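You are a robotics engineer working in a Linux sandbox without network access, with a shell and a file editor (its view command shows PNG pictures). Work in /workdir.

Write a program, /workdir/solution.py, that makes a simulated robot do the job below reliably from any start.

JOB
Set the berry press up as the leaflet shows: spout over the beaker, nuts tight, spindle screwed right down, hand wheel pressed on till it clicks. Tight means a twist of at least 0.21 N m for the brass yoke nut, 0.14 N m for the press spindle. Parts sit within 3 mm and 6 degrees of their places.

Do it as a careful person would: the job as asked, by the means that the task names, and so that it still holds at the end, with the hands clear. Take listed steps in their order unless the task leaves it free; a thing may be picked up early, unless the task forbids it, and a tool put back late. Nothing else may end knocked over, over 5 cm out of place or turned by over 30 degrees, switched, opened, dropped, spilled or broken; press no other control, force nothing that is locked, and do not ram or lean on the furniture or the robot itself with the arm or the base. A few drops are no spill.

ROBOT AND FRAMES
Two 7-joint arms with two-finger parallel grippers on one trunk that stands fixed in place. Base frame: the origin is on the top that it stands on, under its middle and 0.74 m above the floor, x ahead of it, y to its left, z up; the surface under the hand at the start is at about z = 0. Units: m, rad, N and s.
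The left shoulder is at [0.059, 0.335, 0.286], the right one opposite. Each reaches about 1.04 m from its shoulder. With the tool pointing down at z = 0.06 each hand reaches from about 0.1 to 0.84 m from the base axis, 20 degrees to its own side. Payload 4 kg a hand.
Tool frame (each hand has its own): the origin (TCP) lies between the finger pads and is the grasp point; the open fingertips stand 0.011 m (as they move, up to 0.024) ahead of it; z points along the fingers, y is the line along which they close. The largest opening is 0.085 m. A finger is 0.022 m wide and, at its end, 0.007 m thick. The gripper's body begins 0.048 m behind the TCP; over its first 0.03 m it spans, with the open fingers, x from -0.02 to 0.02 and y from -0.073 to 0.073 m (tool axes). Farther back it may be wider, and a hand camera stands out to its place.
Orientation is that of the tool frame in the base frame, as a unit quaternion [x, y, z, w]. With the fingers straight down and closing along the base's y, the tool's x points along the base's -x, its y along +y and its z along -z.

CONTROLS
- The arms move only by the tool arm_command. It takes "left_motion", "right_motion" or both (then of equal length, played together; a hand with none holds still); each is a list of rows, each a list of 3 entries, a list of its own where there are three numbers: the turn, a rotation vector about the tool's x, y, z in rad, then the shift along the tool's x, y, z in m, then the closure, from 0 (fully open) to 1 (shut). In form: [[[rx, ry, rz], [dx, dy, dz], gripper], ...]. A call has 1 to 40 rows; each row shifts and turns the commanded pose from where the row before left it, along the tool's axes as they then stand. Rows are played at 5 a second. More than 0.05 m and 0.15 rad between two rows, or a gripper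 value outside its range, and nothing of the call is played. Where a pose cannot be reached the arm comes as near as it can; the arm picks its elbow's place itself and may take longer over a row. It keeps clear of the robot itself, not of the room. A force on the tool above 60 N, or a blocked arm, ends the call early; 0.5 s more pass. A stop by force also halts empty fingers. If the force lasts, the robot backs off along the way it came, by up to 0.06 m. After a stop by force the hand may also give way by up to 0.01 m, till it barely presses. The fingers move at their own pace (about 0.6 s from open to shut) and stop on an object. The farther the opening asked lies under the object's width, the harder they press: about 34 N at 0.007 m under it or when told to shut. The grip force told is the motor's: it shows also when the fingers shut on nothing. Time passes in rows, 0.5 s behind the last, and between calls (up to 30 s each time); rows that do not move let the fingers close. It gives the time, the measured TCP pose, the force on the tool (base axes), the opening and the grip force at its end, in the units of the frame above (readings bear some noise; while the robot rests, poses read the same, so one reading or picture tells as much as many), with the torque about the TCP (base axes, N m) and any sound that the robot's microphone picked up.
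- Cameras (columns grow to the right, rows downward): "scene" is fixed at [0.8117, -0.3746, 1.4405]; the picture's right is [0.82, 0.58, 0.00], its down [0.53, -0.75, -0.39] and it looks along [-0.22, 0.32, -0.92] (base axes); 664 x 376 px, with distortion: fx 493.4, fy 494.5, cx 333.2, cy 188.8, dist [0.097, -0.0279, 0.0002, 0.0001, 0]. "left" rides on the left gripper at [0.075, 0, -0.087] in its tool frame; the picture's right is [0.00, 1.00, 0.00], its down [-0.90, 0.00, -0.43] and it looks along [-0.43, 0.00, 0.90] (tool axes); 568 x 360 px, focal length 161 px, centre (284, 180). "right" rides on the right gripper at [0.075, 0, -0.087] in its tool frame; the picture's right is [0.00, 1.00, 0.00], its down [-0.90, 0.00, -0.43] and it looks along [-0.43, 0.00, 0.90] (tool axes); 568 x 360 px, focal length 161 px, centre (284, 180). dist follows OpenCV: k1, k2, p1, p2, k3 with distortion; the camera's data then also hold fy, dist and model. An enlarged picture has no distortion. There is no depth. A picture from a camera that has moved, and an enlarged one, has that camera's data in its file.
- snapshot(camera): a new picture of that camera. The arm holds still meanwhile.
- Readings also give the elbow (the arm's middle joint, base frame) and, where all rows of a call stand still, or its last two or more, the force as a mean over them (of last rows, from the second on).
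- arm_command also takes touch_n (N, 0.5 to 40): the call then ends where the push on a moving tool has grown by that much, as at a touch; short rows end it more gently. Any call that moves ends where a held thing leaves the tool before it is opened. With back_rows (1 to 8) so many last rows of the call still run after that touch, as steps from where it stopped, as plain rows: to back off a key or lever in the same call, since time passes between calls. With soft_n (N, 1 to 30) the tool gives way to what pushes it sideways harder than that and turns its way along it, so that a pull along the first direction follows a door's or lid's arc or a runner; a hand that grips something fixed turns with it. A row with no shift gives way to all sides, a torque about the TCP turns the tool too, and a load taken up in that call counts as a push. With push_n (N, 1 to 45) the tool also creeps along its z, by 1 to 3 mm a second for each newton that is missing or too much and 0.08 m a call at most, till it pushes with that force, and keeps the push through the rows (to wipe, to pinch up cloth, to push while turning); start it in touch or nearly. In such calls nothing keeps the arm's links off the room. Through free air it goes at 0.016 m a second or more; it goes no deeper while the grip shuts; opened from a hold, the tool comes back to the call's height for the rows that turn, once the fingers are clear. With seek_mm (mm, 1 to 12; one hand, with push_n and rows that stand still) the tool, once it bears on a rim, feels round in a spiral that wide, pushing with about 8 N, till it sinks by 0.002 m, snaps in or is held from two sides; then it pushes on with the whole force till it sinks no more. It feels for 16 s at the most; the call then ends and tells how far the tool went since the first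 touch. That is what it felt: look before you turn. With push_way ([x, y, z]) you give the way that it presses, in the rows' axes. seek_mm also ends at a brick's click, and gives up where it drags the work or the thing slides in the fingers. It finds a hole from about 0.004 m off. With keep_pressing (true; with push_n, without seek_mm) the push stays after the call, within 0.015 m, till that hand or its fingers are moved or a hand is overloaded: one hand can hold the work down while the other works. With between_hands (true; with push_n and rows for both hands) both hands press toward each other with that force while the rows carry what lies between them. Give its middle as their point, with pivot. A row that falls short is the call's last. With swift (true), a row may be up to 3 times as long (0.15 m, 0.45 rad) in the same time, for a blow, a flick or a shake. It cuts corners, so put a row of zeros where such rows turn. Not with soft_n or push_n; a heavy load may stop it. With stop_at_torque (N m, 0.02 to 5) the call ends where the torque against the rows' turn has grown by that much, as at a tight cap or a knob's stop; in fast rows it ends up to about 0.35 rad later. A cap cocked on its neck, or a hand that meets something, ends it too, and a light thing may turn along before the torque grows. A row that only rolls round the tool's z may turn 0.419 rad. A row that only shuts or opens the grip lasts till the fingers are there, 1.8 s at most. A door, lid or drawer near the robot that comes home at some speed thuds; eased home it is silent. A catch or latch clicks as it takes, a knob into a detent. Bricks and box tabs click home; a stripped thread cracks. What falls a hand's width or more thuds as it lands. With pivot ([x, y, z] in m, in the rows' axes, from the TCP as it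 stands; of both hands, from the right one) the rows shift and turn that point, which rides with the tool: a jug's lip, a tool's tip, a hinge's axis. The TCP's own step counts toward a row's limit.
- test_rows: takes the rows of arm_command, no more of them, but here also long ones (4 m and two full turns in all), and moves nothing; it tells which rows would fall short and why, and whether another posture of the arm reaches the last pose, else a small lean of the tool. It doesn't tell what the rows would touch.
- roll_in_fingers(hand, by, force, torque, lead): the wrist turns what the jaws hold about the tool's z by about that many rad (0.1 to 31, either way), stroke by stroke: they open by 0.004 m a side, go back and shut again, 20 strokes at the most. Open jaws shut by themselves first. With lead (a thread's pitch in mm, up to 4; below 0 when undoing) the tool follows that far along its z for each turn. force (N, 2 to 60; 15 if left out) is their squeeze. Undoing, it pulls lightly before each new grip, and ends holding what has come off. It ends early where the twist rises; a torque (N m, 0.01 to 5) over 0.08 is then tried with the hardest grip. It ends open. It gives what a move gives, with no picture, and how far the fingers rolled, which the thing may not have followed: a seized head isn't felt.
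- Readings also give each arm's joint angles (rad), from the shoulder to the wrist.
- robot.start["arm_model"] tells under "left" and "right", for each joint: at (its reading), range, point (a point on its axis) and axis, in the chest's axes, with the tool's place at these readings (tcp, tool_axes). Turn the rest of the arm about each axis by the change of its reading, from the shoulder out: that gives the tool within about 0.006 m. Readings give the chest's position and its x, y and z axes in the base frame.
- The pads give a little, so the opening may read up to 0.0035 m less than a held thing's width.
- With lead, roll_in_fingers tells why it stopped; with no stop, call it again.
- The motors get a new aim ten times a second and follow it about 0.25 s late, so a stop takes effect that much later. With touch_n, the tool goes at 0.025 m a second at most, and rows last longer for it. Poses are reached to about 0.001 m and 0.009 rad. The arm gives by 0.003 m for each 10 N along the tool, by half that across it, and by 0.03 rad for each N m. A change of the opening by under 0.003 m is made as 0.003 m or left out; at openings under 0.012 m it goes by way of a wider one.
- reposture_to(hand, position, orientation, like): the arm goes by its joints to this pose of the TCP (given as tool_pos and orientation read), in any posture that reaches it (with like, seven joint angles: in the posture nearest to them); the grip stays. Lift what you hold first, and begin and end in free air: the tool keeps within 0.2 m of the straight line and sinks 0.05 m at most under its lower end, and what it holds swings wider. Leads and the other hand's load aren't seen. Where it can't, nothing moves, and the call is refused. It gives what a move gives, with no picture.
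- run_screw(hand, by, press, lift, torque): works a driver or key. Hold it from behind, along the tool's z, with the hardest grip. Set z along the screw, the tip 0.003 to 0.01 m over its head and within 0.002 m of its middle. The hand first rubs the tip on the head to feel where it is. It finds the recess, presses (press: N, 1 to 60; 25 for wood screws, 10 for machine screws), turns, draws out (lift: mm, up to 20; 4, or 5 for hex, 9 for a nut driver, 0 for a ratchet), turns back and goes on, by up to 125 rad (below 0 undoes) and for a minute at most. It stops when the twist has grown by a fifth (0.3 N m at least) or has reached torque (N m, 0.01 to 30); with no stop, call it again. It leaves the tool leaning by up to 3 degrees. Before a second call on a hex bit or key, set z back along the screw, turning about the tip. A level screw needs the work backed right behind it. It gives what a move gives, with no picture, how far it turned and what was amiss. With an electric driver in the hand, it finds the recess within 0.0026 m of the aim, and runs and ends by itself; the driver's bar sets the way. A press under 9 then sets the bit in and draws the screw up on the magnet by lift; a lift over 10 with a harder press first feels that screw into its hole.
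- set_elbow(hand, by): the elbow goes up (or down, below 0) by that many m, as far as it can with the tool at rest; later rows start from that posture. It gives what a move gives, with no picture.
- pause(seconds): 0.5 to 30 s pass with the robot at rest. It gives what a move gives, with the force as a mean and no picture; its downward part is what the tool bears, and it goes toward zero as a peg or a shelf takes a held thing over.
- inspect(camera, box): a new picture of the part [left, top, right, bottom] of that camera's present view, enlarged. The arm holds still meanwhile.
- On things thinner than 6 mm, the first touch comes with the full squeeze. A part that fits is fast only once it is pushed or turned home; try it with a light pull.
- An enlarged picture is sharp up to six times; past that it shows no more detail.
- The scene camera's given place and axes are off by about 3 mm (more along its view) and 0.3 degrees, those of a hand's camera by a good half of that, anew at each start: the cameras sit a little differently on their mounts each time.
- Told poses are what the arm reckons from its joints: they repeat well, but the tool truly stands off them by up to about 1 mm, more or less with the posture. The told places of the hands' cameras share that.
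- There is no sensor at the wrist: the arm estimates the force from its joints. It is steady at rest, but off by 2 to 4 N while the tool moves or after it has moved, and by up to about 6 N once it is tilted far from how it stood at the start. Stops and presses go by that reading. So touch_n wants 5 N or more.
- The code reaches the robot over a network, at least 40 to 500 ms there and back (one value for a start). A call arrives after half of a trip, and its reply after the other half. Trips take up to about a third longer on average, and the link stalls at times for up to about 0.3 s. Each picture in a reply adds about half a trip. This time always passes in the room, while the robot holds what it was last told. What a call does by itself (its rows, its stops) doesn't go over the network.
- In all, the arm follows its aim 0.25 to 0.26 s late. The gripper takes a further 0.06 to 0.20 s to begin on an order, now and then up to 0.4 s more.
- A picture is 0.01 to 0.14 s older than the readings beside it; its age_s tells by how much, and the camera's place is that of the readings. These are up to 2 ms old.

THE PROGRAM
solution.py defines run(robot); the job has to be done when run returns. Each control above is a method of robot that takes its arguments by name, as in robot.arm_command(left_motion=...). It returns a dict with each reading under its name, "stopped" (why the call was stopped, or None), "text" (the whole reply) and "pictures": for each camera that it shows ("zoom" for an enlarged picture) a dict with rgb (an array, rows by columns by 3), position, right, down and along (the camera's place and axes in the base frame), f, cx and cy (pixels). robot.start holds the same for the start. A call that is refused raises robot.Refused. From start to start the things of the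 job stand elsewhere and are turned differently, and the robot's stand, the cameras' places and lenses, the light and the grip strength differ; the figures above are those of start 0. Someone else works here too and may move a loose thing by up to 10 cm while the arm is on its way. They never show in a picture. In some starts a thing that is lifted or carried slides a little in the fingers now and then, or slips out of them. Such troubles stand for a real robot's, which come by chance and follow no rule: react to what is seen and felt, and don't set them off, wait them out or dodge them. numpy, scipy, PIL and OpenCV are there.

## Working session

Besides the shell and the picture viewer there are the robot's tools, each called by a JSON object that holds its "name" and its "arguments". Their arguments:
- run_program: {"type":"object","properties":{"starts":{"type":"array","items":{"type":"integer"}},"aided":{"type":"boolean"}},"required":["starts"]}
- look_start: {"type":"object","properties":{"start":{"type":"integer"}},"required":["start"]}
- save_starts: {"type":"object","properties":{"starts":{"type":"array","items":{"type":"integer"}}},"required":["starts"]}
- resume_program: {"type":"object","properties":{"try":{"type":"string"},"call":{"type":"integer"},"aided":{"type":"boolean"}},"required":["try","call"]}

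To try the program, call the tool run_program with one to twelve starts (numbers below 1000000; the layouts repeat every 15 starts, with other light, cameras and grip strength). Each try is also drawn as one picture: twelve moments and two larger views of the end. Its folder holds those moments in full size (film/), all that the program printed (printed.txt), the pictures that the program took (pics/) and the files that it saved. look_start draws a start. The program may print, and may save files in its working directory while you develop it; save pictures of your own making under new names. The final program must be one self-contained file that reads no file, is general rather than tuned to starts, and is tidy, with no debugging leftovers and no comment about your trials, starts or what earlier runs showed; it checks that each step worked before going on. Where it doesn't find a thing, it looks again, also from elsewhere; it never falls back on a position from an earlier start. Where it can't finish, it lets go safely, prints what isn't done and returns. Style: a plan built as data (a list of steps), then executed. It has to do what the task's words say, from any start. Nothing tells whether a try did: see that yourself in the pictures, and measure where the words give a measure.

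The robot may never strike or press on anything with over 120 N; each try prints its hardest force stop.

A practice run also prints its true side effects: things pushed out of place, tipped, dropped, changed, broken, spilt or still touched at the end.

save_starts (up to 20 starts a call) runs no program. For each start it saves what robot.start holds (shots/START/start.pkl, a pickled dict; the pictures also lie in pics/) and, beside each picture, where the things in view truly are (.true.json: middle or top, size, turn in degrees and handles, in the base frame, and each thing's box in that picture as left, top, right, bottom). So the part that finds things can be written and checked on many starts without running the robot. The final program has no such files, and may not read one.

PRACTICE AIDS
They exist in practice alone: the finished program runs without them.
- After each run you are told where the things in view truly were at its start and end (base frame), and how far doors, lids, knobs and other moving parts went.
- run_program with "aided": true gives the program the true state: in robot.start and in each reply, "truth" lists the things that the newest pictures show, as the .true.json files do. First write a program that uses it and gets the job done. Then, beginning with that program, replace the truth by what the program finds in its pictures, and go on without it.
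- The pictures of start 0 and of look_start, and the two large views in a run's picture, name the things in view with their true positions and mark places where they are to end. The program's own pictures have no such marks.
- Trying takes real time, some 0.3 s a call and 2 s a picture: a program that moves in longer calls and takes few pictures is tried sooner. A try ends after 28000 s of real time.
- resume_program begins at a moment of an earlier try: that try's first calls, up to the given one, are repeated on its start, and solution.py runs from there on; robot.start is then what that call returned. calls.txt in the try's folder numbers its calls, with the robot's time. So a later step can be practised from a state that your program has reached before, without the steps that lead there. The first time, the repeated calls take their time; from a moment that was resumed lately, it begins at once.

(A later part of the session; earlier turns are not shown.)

```bash
cd /workdir; cat src/c_parts*
```

```text
# ---------------------------------------------------------------------------------------------
# The parts: their shapes, their looks and how they can be held
# ---------------------------------------------------------------------------------------------

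POST_X = 0.078
BEAKER_Y = -0.088
SPINDLE_BALANCE = 0.065
TILTS = np.radians([0, 3, -3, 10, -10, 20, -20, 30, -30, 38, -38, 45, -45, 52, -52])
ALL_ROUND = np.radians(np.arange(0, 360, 15))


def fingertip(opening):
    """How far the fingertips stand ahead of the TCP."""
    return np.sqrt(0.0571 ** 2 - (opening / 2 - 0.0054) ** 2) - 0.0324


@dataclass
class Grip:
    """The tool's pose in a part's frame, the width gripped, and the opening before and after.

    seats: whether the part can be fitted to the press with this grip, or only moved about the table.
    """
    pose: np.ndarray
    width: float
    gap: float
    cost: float = 0.0
    seats: bool = True


def pinches(height, width, gap, y=0.0, xs=(0,), yaws=(0,), tilts=TILTS, **more):
    """Grips from above, upright or tilted, whose pads come down to height."""
    return [Grip(at(yaw=yaw) @ at(x, y, height + 0.008 * np.cos(tilt) + 0.011 * abs(np.sin(tilt)), flip)
                 @ pitched(tilt) @ DOWN @ at(z=0.008 - fingertip(width)), width, gap, abs(tilt) + 15 * abs(x), **more)
            for tilt in tilts for x in xs for yaw in yaws for flip in ((0, np.pi) if y else (0,))]


def from_either_end(grips, height):
    """The grips on a part of some height, and their like from its foot."""
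    return grips + [replace(grip, pose=at(z=height) @ pitched(np.pi) @ grip.pose, seats=False) for grip in grips]


def disc(radius, bore=0.0):
    points = grid(span(radius, 0.002), span(radius, 0.002))
    return points[(norm(points, axis=1) <= radius) & (norm(points, axis=1) >= bore)]


def patch(x0, x1, y0, y1, mirrored=(1, 1)):
    points = grid(np.arange(x0, x1 + 1e-6, 0.002), np.arange(y0, y1 + 1e-6, 0.002))
    return np.vstack([points, points * mirrored])


@dataclass(eq=False)
class Kind:
    """A kind of thing.

    solids: signed distances that fill it. edges(eye): its edge points as they look from eye.
    looks: the colours that it shows from above, as (colours, height, points).
    turns: the yaws that leave it as it is. sure: the share of its edges that a picture has to bear out.
    side_edges, side_colours: how it looks if it has toppled, for the parts that can be picked up so.
    """
    name: str
    radius: float
    height: float
    solids: list
    edges: object = None
    looks: list = field(default_factory=list)
    turns: np.ndarray = field(default_factory=lambda: np.zeros(1))
    grips: list = field(default_factory=list)
    sure: float = 0.48
    side_edges: object = None
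    side_colours: str = ""

    @property
    def round(self):
        return len(self.turns) > 4

    @property
    def toppled(self):
        """Its pose on its side, over the origin and with its top toward x."""
        return at(z=self.radius) @ pitched(np.pi / 2) @ at(z=-self.height / 2)

    @property
    def upturned(self):
        """Its pose on its head, over the origin."""
        return at(z=self.height) @ pitched(np.pi)

    @property
    def side_looks(self):
        inner, outer = min(self.radius, self.height / 2), np.hypot(self.radius, self.height / 2)
        return [(self.side_colours, 1.5 * self.radius, disc(0.7 * inner)),
                (GROUND, 0.0, disc(outer + 0.018, outer + 0.008))]

    def place(self, pose):
        """The spot of the table under its middle, turned the way that its top points."""
        return at(*carry(pose, [[0, 0, self.height / 2]])[0, :2], 0, np.arctan2(pose[1, 2], pose[0, 2]))

    def distance(self, points):
        return np.min([solid(points) for solid in self.solids], axis=0)

    def sits(self, pose, seat):
        """Whether a pose is as good as the seat."""
        error = inverse(seat) @ pose
        turn = 0.0 if self.round else wrap(yaw_of(error) * len(self.turns)) / len(self.turns)
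        return norm(error[:2, 3]) < 0.0025 and abs(error[2, 3]) < 0.003 and max(lean_of(error), abs(turn)) < 0.07

    @cached_property
    def balls(self):
        """Balls (x, y, z, radius) that fill it."""
        points = grid(span(self.radius, 0.003), span(self.radius, 0.003), np.arange(0.003, self.height, 0.003))
        depth = -self.distance(points)
        points, sizes, balls = points[depth > 0], np.maximum(depth[depth > 0], 0.003), []
        while len(points):
            best = sizes.argmax()
            balls.append([*points[best], sizes[best]])
            apart = norm(points - points[best], axis=1) > sizes[best] + 0.009
            points, sizes = points[apart], sizes[apart]
        return np.array(balls)


@dataclass(eq=False)
class Thing:
    """A thing in the room, with what is known of it.

    fitted: it sits on the press. examined: it has been measured from two sides where it now is.
    dropped: it has slipped from the fingers before. beneath: another thing that it may lean on.
    """
    kind: Kind
    pose: np.ndarray
    fitted: bool = False
    examined: bool = False
    dropped: bool = False
    beneath: "Thing" = None
    missed_at: list = field(default_factory=list)

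    def distance(self, points):
        return self.kind.distance((points - self.pose[:3, 3]) @ self.pose[:3, :3])

    def may_have_toppled(self):
        return self.dropped and self.kind.side_edges is not None

    def may_be_upturned(self):
        """Whether it is worth looking for on its head, which takes a grip from its foot."""
        return self.may_have_toppled() and any(grip.pose[2, 2] > 0 for grip in self.kind.grips)

    def missed(self, words):
        """Note that it was sought here in vain; gives the trouble to raise."""
        self.missed_at.append(self.pose[:3, 3])
        return Lost(words)

    def doubts(self, pose):
        """How often it was sought in vain at about this pose."""
        return sum(norm(pose[:3, 3] - spot) < 0.015 for spot in self.missed_at)

    def depths(self, eye, rays):
        """How far each ray from eye goes till it meets the thing."""
        flat = rays.reshape(-1, 3)
        far, going = np.zeros(len(flat)), np.arange(len(flat))
        while len(going):
            gaps = self.distance(eye + far[going, None] * flat[going])
            far[going] += gaps
            going = going[(gaps > 0.003) & (far[going] < 2.0)]
        return far.reshape(rays.shape[:-1])

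    def points(self, edges=None):
        """Its edge points in the base frame, as they look from aslant above."""
        return carry(self.pose, (edges or self.kind.edges)(np.array([0.2, 0.0, 0.4]))[:, :3])


def base_edges(eye):
    sides = [stroke([s * x0, y0, 0.0135], [s * x1, y1, 0.0135], 10) for s in (1, -1)
             for x0, y0, x1, y1 in ((0.094, -0.044, 0.094, 0.05), (0.04, -0.048, 0.09, -0.048),
                                    (0.04, 0.054, 0.09, 0.054), (0.0353, -0.054, 0.0353, -0.12))]
    return np.vstack([*sides, stroke([-0.031, -0.124, 0.0135], [0.031, -0.124, 0.0135], 10)])


def skeleton_edges(eye):
    """The frame's edges that still show when the press is built up."""
    return np.vstack([base_edges(eye), *[flanks(eye, 0.007, 0.12, 0.195, 8, x) for x in (POST_X, -POST_X)]])


def ring_edges(eye):
    return np.vstack([ring(0.0279, 0.0224, y=BEAKER_Y), ring(0.0306, 0.0224, y=BEAKER_Y)])


def pedestal_edges(eye):
    return np.vstack([ring(0.0456, 0.086), ring(0.0404, 0.086)])


def stud_edges(eye, x):
    return np.vstack([ring(0.003, 0.2315, x, count=16), flanks(eye, 0.004, 0.219, 0.229, 6, x)])


def post_edges(eye):
    return np.vstack([edges for x in (POST_X, -POST_X) for edges in (
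        stud_edges(eye, x), ring(0.007, 0.2005, x, count=20), flanks(eye, 0.007, 0.17, 0.197, 6, x))])


def yoke_end_edges(side):
    """The edges that show where a stud stands out of the yoke."""
    x = side * POST_X
    sides = [stroke([x - side * 0.02, y, 0.216], [x + side * 0.014, y, 0.216], 6) for y in (-0.0148, 0.0148)]
    return lambda eye: np.vstack([stud_edges(eye, x), stud_edges(eye, x), *sides])


def spout_edges(eye):
    return np.vstack([stroke([x, -0.061, 0.0259], [x, -0.077, 0.0259], 10) for x in (-0.0105, -0.0084, 0.0084, 0.0105)])


def rim_edges(eye):
    return np.vstack([ring(0.0555, 0.031, arc=(-70, 250)), ring(0.0525, 0.031, arc=(-70, 250))])


def yoke_edges(eye):
    holes = [ring(0.0046, 0.016, x, count=14) for x in (POST_X, -POST_X)]
    return np.vstack([border(-0.0957, 0.0957, -0.0148, 0.0148, 0.016, 0.007), *holes, bush_edges(eye)])


def bush_edges(eye):
    return np.vstack([ring(0.0145, 0.022, count=24), ring(0.0095, 0.022, count=24)])


def spindle_radius(stations):
    return np.select([stations < 0.028, stations < 0.078], [0.0055, 0.0068], 0.0133)


def spindle_edges(eye):
    circles = (0.0055, 0.003), (0.0055, 0.0277), (0.0138, 0.078), (0.0138, 0.0935), (0.0115, 0.096)
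    return np.vstack([flanks(eye, 0.0055, 0.004, 0.026), flanks(eye, 0.0138, 0.079, 0.093, 7),
                      facing(eye, 0.003, 0.0, 5), *[facing(eye, radius, z, 7) for radius, z in circles]])


def spindle_outline(eye):
    return np.vstack([flanks(eye, 0.0055, 0.002, 0.027, 6), flanks(eye, 0.007, 0.031, 0.074),
                      facing(eye, 0.0055, 0, 4), flanks(eye, 0.0138, 0.08, 0.094, 5),
                      facing(eye, 0.0138, 0.078, 7), facing(eye, 0.0125, 0.095, 7)])


def head_edges(eye):
    return np.vstack([ring(0.0115, 0.096, count=24), ring(0.0138, 0.0935, count=24),
                      flanks(eye, 0.0138, 0.079, 0.093, 5), facing(eye, 0.0138, 0.078, 8)])


def rim_of_basket(eye):
    return np.vstack([ring(0.0411, 0.075), ring(0.0372, 0.075)])


def knob_edges(eye):
    return np.vstack([ring(0.011, 0.026, count=20), ring(0.009, 0.028, count=20)])


def drum_edges(drums, bands, top, bottom):
    """The edges, from any side, of drums (radius, z0, z1) with bands round the first and circles on both ends."""
    low, high = min(z0 for _, z0, _ in drums), max(z1 for _, _, z1 in drums)

    def edges(eye):
        circles = [(radius, high) for radius in top if eye[2] > high + 0.02]
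        circles += [(radius, low) for radius in bottom if eye[2] < low - 0.02]
        arcs = [(drums[0][0], z) for z in (*drums[0][1:], *bands)] + [(radius, z0) for radius, z0, _ in drums[1:]]
        return np.vstack([flanks(eye, radius, z0 + 0.001, z1 - 0.001, 8) for radius, z0, z1 in drums]
                         + [facing(eye, *arc) for arc in arcs] + [ring(*circle, count=16) for circle in circles])
    return edges


def leaflet_point(x, share):
    """The point of the leaflet's sheet that lies a share of the way up."""
    return [x, -0.0965 + 0.15 * share, 0.265 * share]


def leaflet_row(colours, share, x0, x1):
    _, y, z = leaflet_point(0, share)
    return colours, z, patch(x0, x1, y - 0.004, y + 0.004)


def leaflet_edges(eye):
    uprights = [stroke(leaflet_point(x, 0.05), leaflet_point(x, 0.9), 20) for x in (-0.21, -0.1, 0, 0.1, 0.21)]
    levels = [stroke(leaflet_point(-0.2, up), leaflet_point(0.2, up), 24) for up in (0.015, 0.335, 0.62, 1)]
    return np.vstack(uprights + levels)


def leaflet_wedge(p):
    return outside(abs(p[..., 0]) - 0.21, p[..., 2] - 0.265, 0.492 * p[..., 2] - 0.87 * (p[..., 1] + 0.0965)) - 0.004


INK = "red brown black brass wood"
GROUND = "table shade"

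LEAFLET = Kind(
    "leaflet", 0.23, 0.265, [leaflet_wedge], leaflet_edges,
    [(GROUND, 0.0, patch(-0.2, 0.2, -0.125, -0.11)), (GROUND, 0.0, patch(0.225, 0.24, -0.09, -0.03, (-1, 1))),
     leaflet_row("pale", 0.04, -0.2, 0.1), leaflet_row("pale", 0.33, -0.2, 0.08), leaflet_row("pale", 0.6, -0.2, 0.2),
     leaflet_row("pale", 0.18, -0.13, -0.08), leaflet_row(INK, 0.21, 0.12, 0.18), leaflet_row(INK, 0.2, 0.03, 0.05)])

WALL = Kind("wall", 9.0, 9.0, [lambda p: -p[..., 1]])

FRAME = Kind(
    "press frame", 0.13, 0.2315,
    [brick(-0.095, 0.095, -0.05, 0.055, 0, 0.015), brick(-0.036, 0.036, -0.125, 0, 0, 0.015),
     drum(0.031, 0, 0.0225, y=BEAKER_Y), drum(0.025, 0, 0.07), drum(0.046, 0.066, 0.086),
     *[drum(radius, 0, top, x) for x in (POST_X, -POST_X) for radius, top in ((0.007, 0.2005), (0.004, 0.2315))]],
    lambda eye: np.vstack([base_edges(eye), ring_edges(eye)[::2], pedestal_edges(eye)[::2]]),
    [("red", 0.014, patch(0.05, 0.09, -0.044, 0.05, (-1, 1))), ("red", 0.014, patch(-0.03, 0.03, -0.12, -0.05)),
     (GROUND, 0.0, patch(0.046, 0.09, -0.12, -0.06, (-1, 1))),
     (GROUND, 0.0, patch(0.104, 0.116, -0.045, 0.05, (-1, 1)))])

HOLDER = Kind(
    "spindle holder", 0.057, 0.04, [brick(-0.04, 0.04, -0.04, 0.04, 0, 0.008), drum(0.016, 0, 0.04)],
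    lambda eye: np.vstack([border(-0.0398, 0.0398, -0.0398, 0.0398, 0.008), ring(0.0158, 0.04, count=24),
                           ring(0.0074, 0.04, count=12)]),
    [("brown", 0.01, patch(-0.036, 0.036, 0.02, 0.036, (1, -1))),
     ("brown", 0.01, patch(0.02, 0.036, -0.036, 0.036, (-1, 1))),
     (GROUND, 0.0, np.vstack([patch(-0.04, 0.04, 0.046, 0.052, (1, -1)), patch(0.046, 0.052, -0.04, 0.04, (-1, 1))]))],
    np.radians([0, 90, 180, 270]))

BEAKER = Kind(
    "beaker", 0.025, 0.055, [drum(0.025, 0, 0.055)],
    lambda eye: np.vstack([ring(0.025, 0.055), ring(0.0217, 0.055), flanks(eye, 0.025, 0.005, 0.05)]),
    [("pale", 0.055, disc(0.0255, 0.021)), ("shade black", 0.055, disc(0.017)), (GROUND, 0.055, disc(0.04, 0.031))],
    ALL_ROUND, from_either_end(pinches(0.028, 0.0497, 0.072), 0.055),
    side_edges=drum_edges([(0.025, 0.0, 0.055)], (0.043, 0.0479), (0.025, 0.0217), (0.025,)), side_colours="pale")

PAN = Kind(
    "juice pan", 0.083, 0.031,
    [drum(0.0555, 0, 0.031, bore=0.052), drum(0.0555, 0, 0.011), brick(-0.011, 0.011, -0.08, -0.05, 0.004, 0.026)],
    lambda eye: np.vstack([rim_edges(eye), spout_edges(eye)]),
    [("pale", 0.02, disc(0.035)), ("pale", 0.025, disc(0.054, 0.04)),
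     ("pale", 0.02, patch(-0.008, 0.008, -0.08, -0.06)), (GROUND, 0.0, disc(0.078, 0.066))],
    grips=pinches(0.013, 0.0037, 0.02, 0.0545)
    + pinches(0.013, 0.0037, 0.02, 0.0545, yaws=np.radians([-120, -60, 60, 120]), seats=False))

BASKET = Kind(
    "basket", 0.042, 0.075, [drum(0.042, 0, 0.075, bore=0.037), drum(0.04, 0, 0.05)],
    lambda eye: np.vstack([rim_of_basket(eye), flanks(eye, 0.0413, 0.005, 0.07)]),
    [("red", 0.052, disc(0.022)), ("wood table brown", 0.075, disc(0.042, 0.036)),
     ("brown wood", 0.06, disc(0.04, 0.03)), (GROUND, 0.0, disc(0.07, 0.056))],
    ALL_ROUND, pinches(0.055, 0.006, 0.022, 0.0392, tilts=TILTS[:11]), sure=0.42,
    side_edges=drum_edges([(0.0415, 0.0, 0.075)], (0.008, 0.0162, 0.0591, 0.0674), (0.0411, 0.0372), (0.0411, 0.036)),
    side_colours="wood brown")

PLATE = Kind(
    "press plate", 0.036, 0.028, [drum(0.036, 0, 0.012), drum(0.011, 0, 0.028)],
    lambda eye: np.vstack([ring(0.036, 0.012), knob_edges(eye)]),
    [("wood", 0.012, disc(0.033, 0.022)), ("wood", 0.016, disc(0.02)), (GROUND, 0.0, disc(0.052, 0.042))],
    ALL_ROUND, pinches(0.014, 0.0221, 0.036))

BLOCK = Kind(
    "pressure block", 0.019, 0.0304, [drum(0.019, 0, 0.0304)],
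    lambda eye: np.vstack([ring(0.0181, 0.03, count=36), ring(0.01, 0.0303, count=24),
                           flanks(eye, 0.019, 0.003, 0.027, 6), facing(eye, 0.019, 0.0, 8)]),
    [("brown", 0.026, disc(0.019, 0.012)), ("pale", 0.03, disc(0.008)), (GROUND, 0.0, disc(0.04, 0.03))],
    ALL_ROUND, from_either_end(pinches(0.015, 0.0375, 0.056), 0.0304),
    side_edges=drum_edges([(0.019, 0.0, 0.03)], (0.018,), (0.0181, 0.01), (0.019, 0.0115)), side_colours="brown")

YOKE = Kind(
    "yoke", 0.097, 0.022, [brick(-0.096, 0.096, -0.015, 0.015, 0, 0.016), drum(0.0145, 0, 0.022)], yoke_edges,
    [("red", 0.016, patch(0.02, 0.092, -0.01, 0.01)), ("red", 0.016, patch(-0.092, -0.02, -0.01, 0.01)),
     ("brass", 0.022, disc(0.014, 0.008)), (GROUND, 0.0, patch(-0.09, 0.09, 0.024, 0.032, (1, -1)))],
    np.radians([0, 180]),
    pinches(0.003, 0.0299, 0.05) + pinches(0.003, 0.0299, 0.05, xs=(-0.06, -0.035, 0.035, 0.06), seats=False),
    sure=0.55)

NUT = Kind(
    "nut", 0.0145, 0.017, [drum(0.0145, 0, 0.017)],
    lambda eye: np.vstack([ring(0.0145, 0.017, count=36), ring(0.0044, 0.017, count=16),
                           flanks(eye, 0.0145, 0.007, 0.015, 3), facing(eye, 0.0145, 0.0051, 12)]),
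    [("brass", 0.014, disc(0.013, 0.006)), (GROUND, 0.0, disc(0.03, 0.022))],
    ALL_ROUND, from_either_end(pinches(0.004, 0.0293, 0.048), 0.017),
    side_edges=drum_edges([(0.0145, 0.0051, 0.017), (0.009, 0.0, 0.005)], (), (0.0145, 0.0044), (0.009, 0.0044)),
    side_colours="brass")

WHEEL = Kind(
    "hand wheel", 0.047, 0.027, [drum(0.047, 0, 0.01), drum(0.021, 0, 0.027)],
    lambda eye: np.vstack([ring(0.047, 0.0093), ring(0.04, 0.01), ring(0.021, 0.024, count=24),
                           ring(0.018, 0.027, count=24)]),
    [("black", 0.01, disc(0.047, 0.04)), ("black", 0.024, disc(0.02)), ("shade table", 0.005, disc(0.038, 0.026)),
     (GROUND, 0.0, disc(0.064, 0.054))],
    ALL_ROUND, pinches(0.012, 0.0416, 0.06))

HEAD_GRIPS = [Grip(at(z=0.086) @ pitched(angle) @ DOWN @ at(x=0.004, z=0.007 - fingertip(0.0276)), 0.0276, 0.044,
                   abs(angle - np.pi / 4)) for angle in np.radians([45, 35, 55, 25, 65])]
SHAFT_GRIPS = [Grip(at(z=station) @ pitched(np.pi / 2) @ grip.pose, grip.width, grip.gap, grip.cost, seats=False)
               for station in (0.06, 0.045, 0.03) for grip in pinches(-0.004, 0.0131, 0.028, yaws=(0, np.pi))]
SPINDLE = Kind(
    "spindle", 0.014, 0.096, [drum(0.007, 0, 0.08), drum(0.014, 0.078, 0.096)], spindle_edges,
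    [("pale", 0.012, patch(0.004, 0.076, -0.004, 0.004)), ("pale", 0.016, patch(0.08, 0.094, -0.011, 0.011)),
     ("table shade brown", 0.004, patch(0.0, 0.07, 0.013, 0.019)),
     ("table shade brown", 0.004, patch(0.0, 0.07, -0.019, -0.013)),
     ("table shade brown", 0.004, np.vstack([patch(-0.016, -0.008, -0.01, 0.01), patch(0.106, 0.114, -0.01, 0.01)]))],
    ALL_ROUND, HEAD_GRIPS + SHAFT_GRIPS, sure=0.42)
LYING = at(z=0.0062) @ pitched(np.radians(84.5)) @ at(yaw=np.pi)
LYING_CENTRED = at(x=-SPINDLE.height / 2) @ LYING

UNSEEN_FRAME = Kind("press frame", 0.14, 0.232, [drum(0.14, 0, 0.232)])
ROBOT_FEET = Kind("robot", 0.4, 2.0, [drum(0.06, 0, 0.12), drum(0.045, 0, 2.0),
                                      drum(0.05, 0, 0.33, 0.06, 0.33), drum(0.05, 0, 0.33, 0.06, -0.33)])
```

```bash
cd /workdir; cat src/g_measure.py; cat src/e_survey.py
```

```text
# ---------------------------------------------------------------------------------------------
# Measuring things from close by
# ---------------------------------------------------------------------------------------------

def fit_standing(views, thing, search, edges=None, turn=0.0, sink=0.0006):
    """The pose of an upright thing, within search of where it is thought to be, and how sure that is."""
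    edges = edges or thing.kind.edges
    steps = span(search, max(0.001, search / 12))
    trials = lattice(x=steps, y=steps, rz=span(turn, 0.025))
    middle = thing.points(edges).mean(0) if not turn else thing.pose[:3, 3]
    return fit_pose(views, edges, thing.pose, [search, search, sink, 0, 0, turn], trials, at(*middle),
                    max(0.0012, search / 10))


def fit_seated(views, thing, edges):
    """The pose of a part that has been set on its seat."""
    if thing.kind is PAN:
        return fit_pan(views, thing, 0.004)
    return fit_standing(views, thing, 0.005, edges, 0.0 if thing.kind.round else 0.15)


def fit_fallen(views, thing, edges=None):
    """The pose of a part that may stand as it should, or have come down askew on something."""
    edges, turn = edges or thing.kind.edges, 0.0 if thing.kind.round else 0.15
    seated = fit_seated(views, thing, edges)
    steps, tilts = span(0.021, 0.003), span(0.2, 0.2)
    trials = lattice(x=steps, y=steps, z=np.arange(-0.015, 0.034, 0.003), rx=tilts, ry=tilts, rz=span(turn, 0.15))
    axes = at(*thing.points(edges).mean(0))
    pose, _ = fit_pose(views, edges, thing.pose, [0.02, 0.02, 0.02, 0.2, 0.2, turn], trials, axes, 0.003)
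    askew = fit_pose(views, edges, pose, [0.002, 0.002, 0.002, 0.05, 0.05, turn / 3], None, axes)
    return askew if askew[1] > seated[1] + 0.15 else seated


def showing_spout(views, pose):
    return [view for view in views if len(visible_edges(view, inverse(view.camera) @ pose, spout_edges)) > 25]


def fit_pan(views, thing, search, all_round=False):
    """The pan's pose, from its rim and then its spout; all_round, the spout has to be found unless it is hidden."""
    pose, _ = fit_standing(views, thing, search, rim_edges)
    doubtful = all_round and showing_spout(views, pose)
    for turn, half, sure in [(0, 0.12, 0.42)] + all_round * [(0, np.pi, 0.5), (np.pi, np.pi, 0.5)]:
        guess = pose @ at(yaw=turn)
        if showing_spout(views, guess):
            turned, support = fit_pose(showing_spout(views, guess), spout_edges, guess, [0, 0, 0, 0, 0, 0.1],
                                       lattice(rz=span(half, 0.01)))
            if support > sure:
                pose, doubtful = turned, False
                break
    return (pose, 0.0) if doubtful else fit_pose(views, PAN.edges, pose, [0.002, 0.002, 0.0006, 0, 0, 0.03])


def resting(places, holder):
    """How the spindle comes to rest on the table and the holder's foot, with its middle and heading at places."""
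    stations = np.array([0.003, 0.01, 0.018, 0.026, 0.034, 0.044, 0.054, 0.062, 0.068, 0.074, 0.079, 0.086, 0.093])
    under = carry(inverse(holder.pose) @ places, np.outer(stations - 0.048, [1, 0, 0]))
    heights = spindle_radius(stations) + 0.008 * (abs(under).max(-1) < 0.0405)
    levers = stations - SPINDLE_BALANCE
    behind, ahead = levers < 0, levers > 0
    slopes = (heights[:, None, ahead] - heights[:, behind, None]) / (levers[ahead] - levers[behind, None])
    rises = (heights[:, behind, None] - slopes * levers[behind, None]).reshape(len(places), -1)
    slope = slopes.reshape(rises.shape)[np.arange(len(places)), rises.argmax(1)]
    lying = np.zeros((len(places), 6))
    lying[:, 2], lying[:, 4] = rises.max(1) + (0.048 - SPINDLE_BALANCE) * slope, np.pi / 2 - np.arctan(slope)
    return places @ rigid(lying) @ at(z=-0.048, yaw=np.pi)


def steeliness(view, relatives):
    """For each pose of the spindle, how much bluer the picture is inside its outline than just outside."""
    eye = inverse(relatives[len(relatives) // 2])[:3, 3]
    side = np.cross(UP, eye) / np.hypot(*eye[:2])
    stations = np.r_[np.linspace(0.003, 0.075, 12), 0.082, 0.087, 0.092]
    axis, radii = np.outer(stations, UP), spindle_radius(stations)
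    inner = [axis + np.outer(share * radii, side) for share in (-0.45, 0, 0.45)]
    outer = [axis + np.outer(sign * (radii + 0.004), side) for sign in (-1, 1)]
    outer += [np.outer([-wide, 0, wide], side) + z * UP for wide, z in ((0.0, -0.005), (0.008, 0.104))]
    inner, outer = (view.sample(view.blueness, view.pixels(carry(relatives, np.vstack(points)))).mean(1)
                    for points in (inner, outer))
    return inner - outer


def fit_lying(views, thing, search):
    """The spindle's pose as it lies, by its colour and then by its edges; a wide search tries it both ways round."""
    steps = span(search, max(0.001, search / 8))
    moves = rigid(lattice(x=steps, y=steps, rz=span(22 * search, max(0.02, 2.5 * search))))
    fits = []
    for turn in (0, np.pi) if search > 0.01 else (0,):
        poses = resting(SPINDLE.place(thing.pose) @ at(yaw=turn) @ moves, thing.beneath)
        scores = np.zeros(len(poses))
        for view in views:
            relatives = inverse(view.camera) @ poses
            edges = visible_edges(view, relatives[len(poses) // 2], spindle_outline)
            if len(edges):
                scores += 0.6 * view.agreement(relatives, edges, search / 16) + 2 * steeliness(view, relatives)
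        fits.append((poses[scores.argmax()], scores.max() / len(views)))
    pose, support = max(fits, key=lambda fit: fit[1])
    trials = lattice(x=span(0.005, 0.0005), y=span(0.001, 0.0005), z=span(0.001, 0.001), rz=span(0.02, 0.02))
    return fit_pose(views, spindle_edges, pose, [0.003, 0.001, 0.0006, 0, 0.006, 0.015], trials,
                    raised(SPINDLE.place(pose), 0.011), 0.001)[0], support


def try_toppled(views, thing, search):
    """Rough poses of a round part on its side, best first, with their scores; a wide search tries all headings."""
    kind, steps = thing.kind, span(search, search / 6)
    turns = ALL_ROUND[::2] if search > 0.01 else [0]
    moves = rigid(lattice(x=steps, y=steps, rz=span(min(0.2, 15 * search), min(0.1, 7.5 * search)))) @ kind.toppled
    places = [kind.place(thing.pose) @ at(yaw=turn) for turn in turns]
    trials = [best_trial(views, kind.side_edges, place @ kind.toppled, place @ moves, search / 16) for place in places]
    return sorted(trials, key=lambda trial: -trial[1])


def fit_toppled(views, thing, search):
    kind, leeway = thing.kind, [0.002, 0.002, 0.0006, 0, 0, 0.06]
    return max((fit_pose(views, kind.side_edges, pose, leeway, None, kind.place(pose), 0.0015)
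                for pose, _ in try_toppled(views, thing, search)[:4]), key=lambda fit: fit[1])


def fit_loose(views, thing, search):
    if thing.kind is PAN:
        return fit_pan(views, thing, search, all_round=True)
    if lean_of(thing.pose) > 2.4:
        return fit_standing(views, thing, search, thing.kind.side_edges)
    if lean_of(thing.pose) > 1:
        return (fit_lying if thing.kind is SPINDLE else fit_toppled)(views, thing, search)
    if thing.kind is SPINDLE:
        return fit_standing(views, thing, search, head_edges)
    return fit_standing(views, thing, search, turn=0 if thing.kind.round else 10 * search)


def fit_dropped(views, thing):
    """The pose of a round part that may have come down on its foot, on its side or on its head."""
    upright = thing.kind.place(thing.pose)
    fits = [fit_fallen(views, replace(thing, pose=upright)), fit_toppled(views, thing, 0.016)]
    if thing.may_be_upturned():
        fits.append(fit_loose(views, replace(thing, pose=upright @ thing.kind.upturned), 0.016))
    return max(fits, key=lambda fit: fit[1])


def locate(views, thing, search):
    """Put a loose thing's pose right from some views."""
    pose, support = fit_loose(views, thing, search)
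    if support < thing.kind.sure:
        raise thing.missed(f"the {thing.kind.name} is not where it was seen")
    thing.pose = pose


def fit_load(view, load):
    """The pose of a thing between the pads: where it was, or slid and swung a little."""
    pads = view.tool @ at(z=fingertip(view.opening) - 0.008)
    turn = 0.09 if load.kind is PAN else 0.0
    snug = fit_pose([view], load.kind.edges, load.pose, [0.001, 0.0004, 0.0004, 0.005, 0.01, 0.01 + turn],
                    lattice(x=span(0.002, 0.001), rz=span(turn, 0.01)), pads)
    steps = span(0.012, 0.001)
    slid = fit_pose([view], load.kind.edges, snug[0] if snug[1] > 0.4 else load.pose,
                    [0.004, 0.0004, 0.004, 0.02, 0.08, 0.02 + turn],
                    lattice(x=steps, z=steps[::2], ry=span(0.2, 0.04)), pads)
    return slid if slid[1] > snug[1] + 0.08 else snug


def measure_load(arm):
    """Find how the load sits in the fingers; tells whether it was found."""
    load = arm.load
    pose, support = fit_load(arm.look(load.points(), 0.013), load)
    if support >= load.kind.sure:
        load.pose, arm.held = pose, inverse(arm.pose) @ pose
    return support >= load.kind.sure


# ---------------------------------------------------------------------------------------------
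# Finding things by their colours
# ---------------------------------------------------------------------------------------------

# Mean and spread of log(red / green), log(green / blue) and log(brightness), less the table's.
COLOURS = {
    "table": ((0.0, 0.005, -0.03), (0.02, 0.04, 0.12)),
    "shade": ((0.005, 0.01, -0.45), (0.03, 0.06, 0.22)),
    "wood": ((0.07, 0.14, -0.08), (0.03, 0.055, 0.16)),
    "brass": ((0.1, 0.45, -0.2), (0.08, 0.16, 0.25)),
    "brown": ((0.27, 0.14, -0.75), (0.09, 0.1, 0.3)),
    "red": ((0.85, -0.05, -0.85), (0.28, 0.1, 0.33)),
    "pale": ((-0.04, -0.14, 0.0), (0.025, 0.055, 0.25)),
    "black": ((-0.02, -0.12, -1.45), (0.05, 0.09, 0.35)),
}
BUFF = np.array([0.085, 0.235, 5.2])
CELL = 0.004


def colour_shares(view):
    """For each pixel, how likely each of COLOURS is; all zero where the hand is in the way."""
    logs = np.log(cv2.GaussianBlur(view.rgb.astype(np.float32), (0, 0), 0.6) + 12)
    tints = np.dstack([logs[..., 0] - logs[..., 1], logs[..., 1] - logs[..., 2], logs.mean(2)])
    ground = carry(inverse(view.camera), grid(np.arange(0.1, 1.0, 0.008), span(0.4, 0.008), [0]))
    samples = view.sample(tints, view.pixels(ground[view.shows(ground)])[None])[0]
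    table = BUFF
    for width in (2.5, 1.5, 1, 1, 1):
        weights = np.exp(-0.5 * (((samples - table) / (width * np.array([0.02, 0.025, 0.12]))) ** 2).sum(1))
        table = (weights @ samples + 1e-3 * table) / (weights.sum() + 1e-3)
    tints -= table.astype(np.float32)
    reddest = np.percentile(tints[..., 0], 99.7)
    tints[..., :2] *= np.clip(1.05 / reddest, 0.9, 1.35) if reddest > 0.55 else 1.0
    plain = np.exp(-0.5 * (((tints - np.float32([0.005, 0.02, -0.05])) / np.float32([0.025, 0.04, 0.15])) ** 2).sum(2))
    sums = cv2.blur(cv2.blur(np.dstack([plain[..., None] * tints, plain]), (61, 61)), (61, 61))
    tints -= sums[..., :3] / (sums[..., 3:] + 0.15)
    odds = np.dstack([(1 + (((tints - np.float32(mean)) / np.float32(spread)) ** 2).sum(2) / 8) ** -5.5
                      / np.prod(spread) ** 0.5 for mean, spread in COLOURS.values()])
    free = cv2.resize(view.shows(view.rays).astype(np.float32), tuple(view.size.tolist()))
    return (odds / odds.sum(2, keepdims=True) * free[..., None]).astype(np.float32)


class Survey:
    """Plans of the table's colours at any height, drawn from several views."""

    def __init__(self, views):
        self.views = views
        self.cells = np.stack(np.meshgrid(np.arange(-0.1, 1.2, CELL), span(0.72, CELL), indexing="ij"), -1)
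        self.leave_out([])
        self.shares = [colour_shares(view) for view in views]

    def leave_out(self, things):
        """From now on, leave out what these things hide."""
        self.plans = {}
        for view in self.views:
            view.screen(things)

    def plan(self, colours, z):
        z = round(z / CELL) * CELL
        if z not in self.plans:
            points = np.dstack([self.cells, np.full(self.cells.shape[:2], z)])
            total = 0.0
            for view, shares in zip(self.views, self.shares):
                seen = carry(inverse(view.camera), points)
                spots, weights = view.pixels(seen), (view.unscreened(seen) / norm(seen, axis=-1)).astype(np.float32)
                total += np.dstack([view.sample(half, spots) for half in np.dsplit(shares, 2)]) * weights[..., None]
            self.plans[z] = total / (total.sum(2, keepdims=True) + 0.3)
        return sum(self.plans[z][..., list(COLOURS).index(name)] for name in colours.split())

    def share(self, colours, points):
        """How much of these colours the table's plane shows at points."""
        cells = np.round((points[..., :2] - self.cells[0, 0]) / CELL).astype(int)
        cells = np.clip(cells, 0, np.array(self.cells.shape[:2]) - 1)
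        return self.plan(colours, 0.0)[cells[..., 0], cells[..., 1]]

    def find_leaflet(self):
        """The leaflet's pose, by its colours and the lines that are printed on it."""
        moves = rigid(lattice(x=span(0.03, 0.005), y=span(0.02, 0.005), rz=span(0.1, 0.025)))
        found = []
        for pose, _ in self.candidates(LEAFLET, [], 12):
            scores = np.zeros(len(moves))
            for view in self.views:
                relative = inverse(view.camera) @ pose
                edges = visible_edges(view, relative, leaflet_edges)
                if len(edges):
                    scores += len(edges) * view.agreement(relative @ moves, edges, 0.002)
            found.append((scores.max(), pose @ moves[scores.argmax()]))
        return max(found, key=lambda pair: pair[0])[1]

    def find_wall(self, leaflet):
        """The wall, by where the table's colour ends behind the leaflet; it is taken to be a little nearer."""
        moves = lattice(y=np.arange(0.11, 0.17, 0.002), rz=span(0.14, 0.005))
        poses, line = leaflet @ rigid(moves), grid(span(0.5, 0.02), [0], [0])
        scores = -0.2 * abs(moves[:, 5]) - 2.0 * abs(moves[:, 1] - 0.125)
        for view, away in itertools.product(self.views, (0.008, 0.02)):
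            sides = [carry(inverse(view.camera) @ poses, line + step) for step in ([0, -away, 0], [0, 0, away])]
            table, wall = (view.sample(view.blueness, view.pixels(points)) for points in sides)
            scores += (np.clip(wall - table, -0.3, 0.3) * view.shows(sides[0]) * view.shows(sides[1])).sum(1)
        return poses[scores.argmax()] @ at(y=-0.005)

    def follow_frame(self, frame):
        """The frame's pose by its edges, round about where it was."""
        views = self.nearest(frame.pose, base_edges)
        trials = lattice(x=span(0.11, 0.007), y=span(0.11, 0.007), rz=span(0.8, 0.07))
        pose, _ = fit_pose(views, skeleton_edges, frame.pose, [0.1, 0.1, 0, 0, 0, 1], trials, None, 0.006)
        return fit_standing(views, Thing(FRAME, pose), 0.003, skeleton_edges, 0.03, sink=0.0)

    def match(self, kind):
        """For each cell, how well the kind's looks fit there at best, and at which yaw."""
        plans = [self.plan(colours, z) for colours, z, _ in kind.looks]
        period = 2 * np.pi / (1 if kind is SPINDLE else len(kind.turns))
        yaws = np.arange(0, period, np.radians(7.5)) if period > 1 else [0.0]
        best, best_yaw = np.zeros((2, *self.cells.shape[:2]))
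        for yaw in yaws:
            score = 1.0
            for plan, (_, _, points) in zip(plans, kind.looks):
                spots = np.round(points @ at(yaw=yaw)[:2, :2].T / CELL).astype(int)
                half = abs(spots).max()
                kernel = np.zeros((2 * half + 1, 2 * half + 1), np.float32)
                np.add.at(kernel, tuple((spots + half).T), 1 / len(spots))
                score = score * (cv2.filter2D(plan, -1, kernel, borderType=cv2.BORDER_CONSTANT) + 0.002)
            best_yaw[score > best] = yaw
            best = np.maximum(best, score)
        return best ** (1 / len(plans)), best_yaw

    def nearest(self, pose, model):
        """The hands' nearest views that show most of a model's edges."""
        views = []
        for view in sorted(self.views, key=lambda view: norm(view.camera[:3, 3] - pose[:3, 3])):
            relative = inverse(view.camera) @ pose
            share = len(visible_edges(view, relative, model)) / len(model(inverse(relative)[:3, 3]))
            if view.tool is not None and share > 0.6:
                views.append(view)
        return views[:4]

    def bear_out(self, thing, fallen):
        """The pose near by at which a thing's edges fit the views best, and how well."""
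        kind, pose = thing.kind, thing.pose
        model = {PAN: rim_edges, SPINDLE: spindle_outline}.get(kind, kind.edges)
        views = self.nearest(pose, model)
        if not views:
            return pose, 0.2
        if kind is SPINDLE:
            pose, support = fit_lying(views, thing, 0.014)
            return pose, max(support, 0.0) * len(views) / (len(views) + 0.3)
        middle = at(*thing.points(model).mean(0))
        steps = span(0.027 if kind is PAN else 0.015, 0.003)
        trials = lattice(x=steps, y=steps, rz=span(0.1 if kind in (FRAME, YOKE, HOLDER) else 0.0, 0.05))
        poses = middle @ rigid(trials) @ inverse(middle) @ pose
        fits = try_toppled(views, thing, 0.016) if fallen else [best_trial(views, model, pose, poses, 0.001)]
        if fallen and thing.may_be_upturned():
            fits.append(best_trial(views, kind.side_edges, pose @ kind.upturned, poses @ kind.upturned, 0.001))
        pose, score = max(fits, key=lambda fit: fit[1])
        return pose, score / (len(views) + 0.3)

    def candidates(self, kind, others, count):
        """The poses on the table, beside the other things, at which the kind's colours fit best, with their scores."""
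        scores, yaws = self.match(kind)
        ground = np.dstack([self.cells, np.full(scores.shape, 0.008)])
        for other in others:
            if {kind, other.kind} != {SPINDLE, HOLDER}:
                scores[other.distance(ground) < 0.005] = 0
        for _ in range(count):
            cell = np.unravel_index(scores.argmax(), scores.shape)
            pose = at(*self.cells[cell], yaw=yaws[cell])
            yield pose @ LYING if kind is SPINDLE else pose, scores[cell]
            scores[norm(self.cells - self.cells[cell], axis=2) < max(0.028, kind.radius / 5)] = 0

    def find(self, thing, others):
        """A thing's likeliest pose by colours and edges: rather near to where it was, not where it was missed."""
        found = []
        for fallen in (False, True) if thing.may_have_toppled() else (False,):
            kind = replace(thing.kind, looks=thing.kind.side_looks) if fallen else thing.kind
            for pose, colours in self.candidates(kind, others, 12):
                pose, edges = self.bear_out(replace(thing, pose=pose), fallen)
                near = 1 + np.exp(-(norm(pose[:2, 3] - thing.pose[:2, 3]) / 0.13) ** 2) / 2
                found.append((colours ** 2 * (edges + 0.15) * near * 0.75 ** thing.doubts(pose), pose))
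        return max(found, key=lambda pair: pair[0])[1]
```

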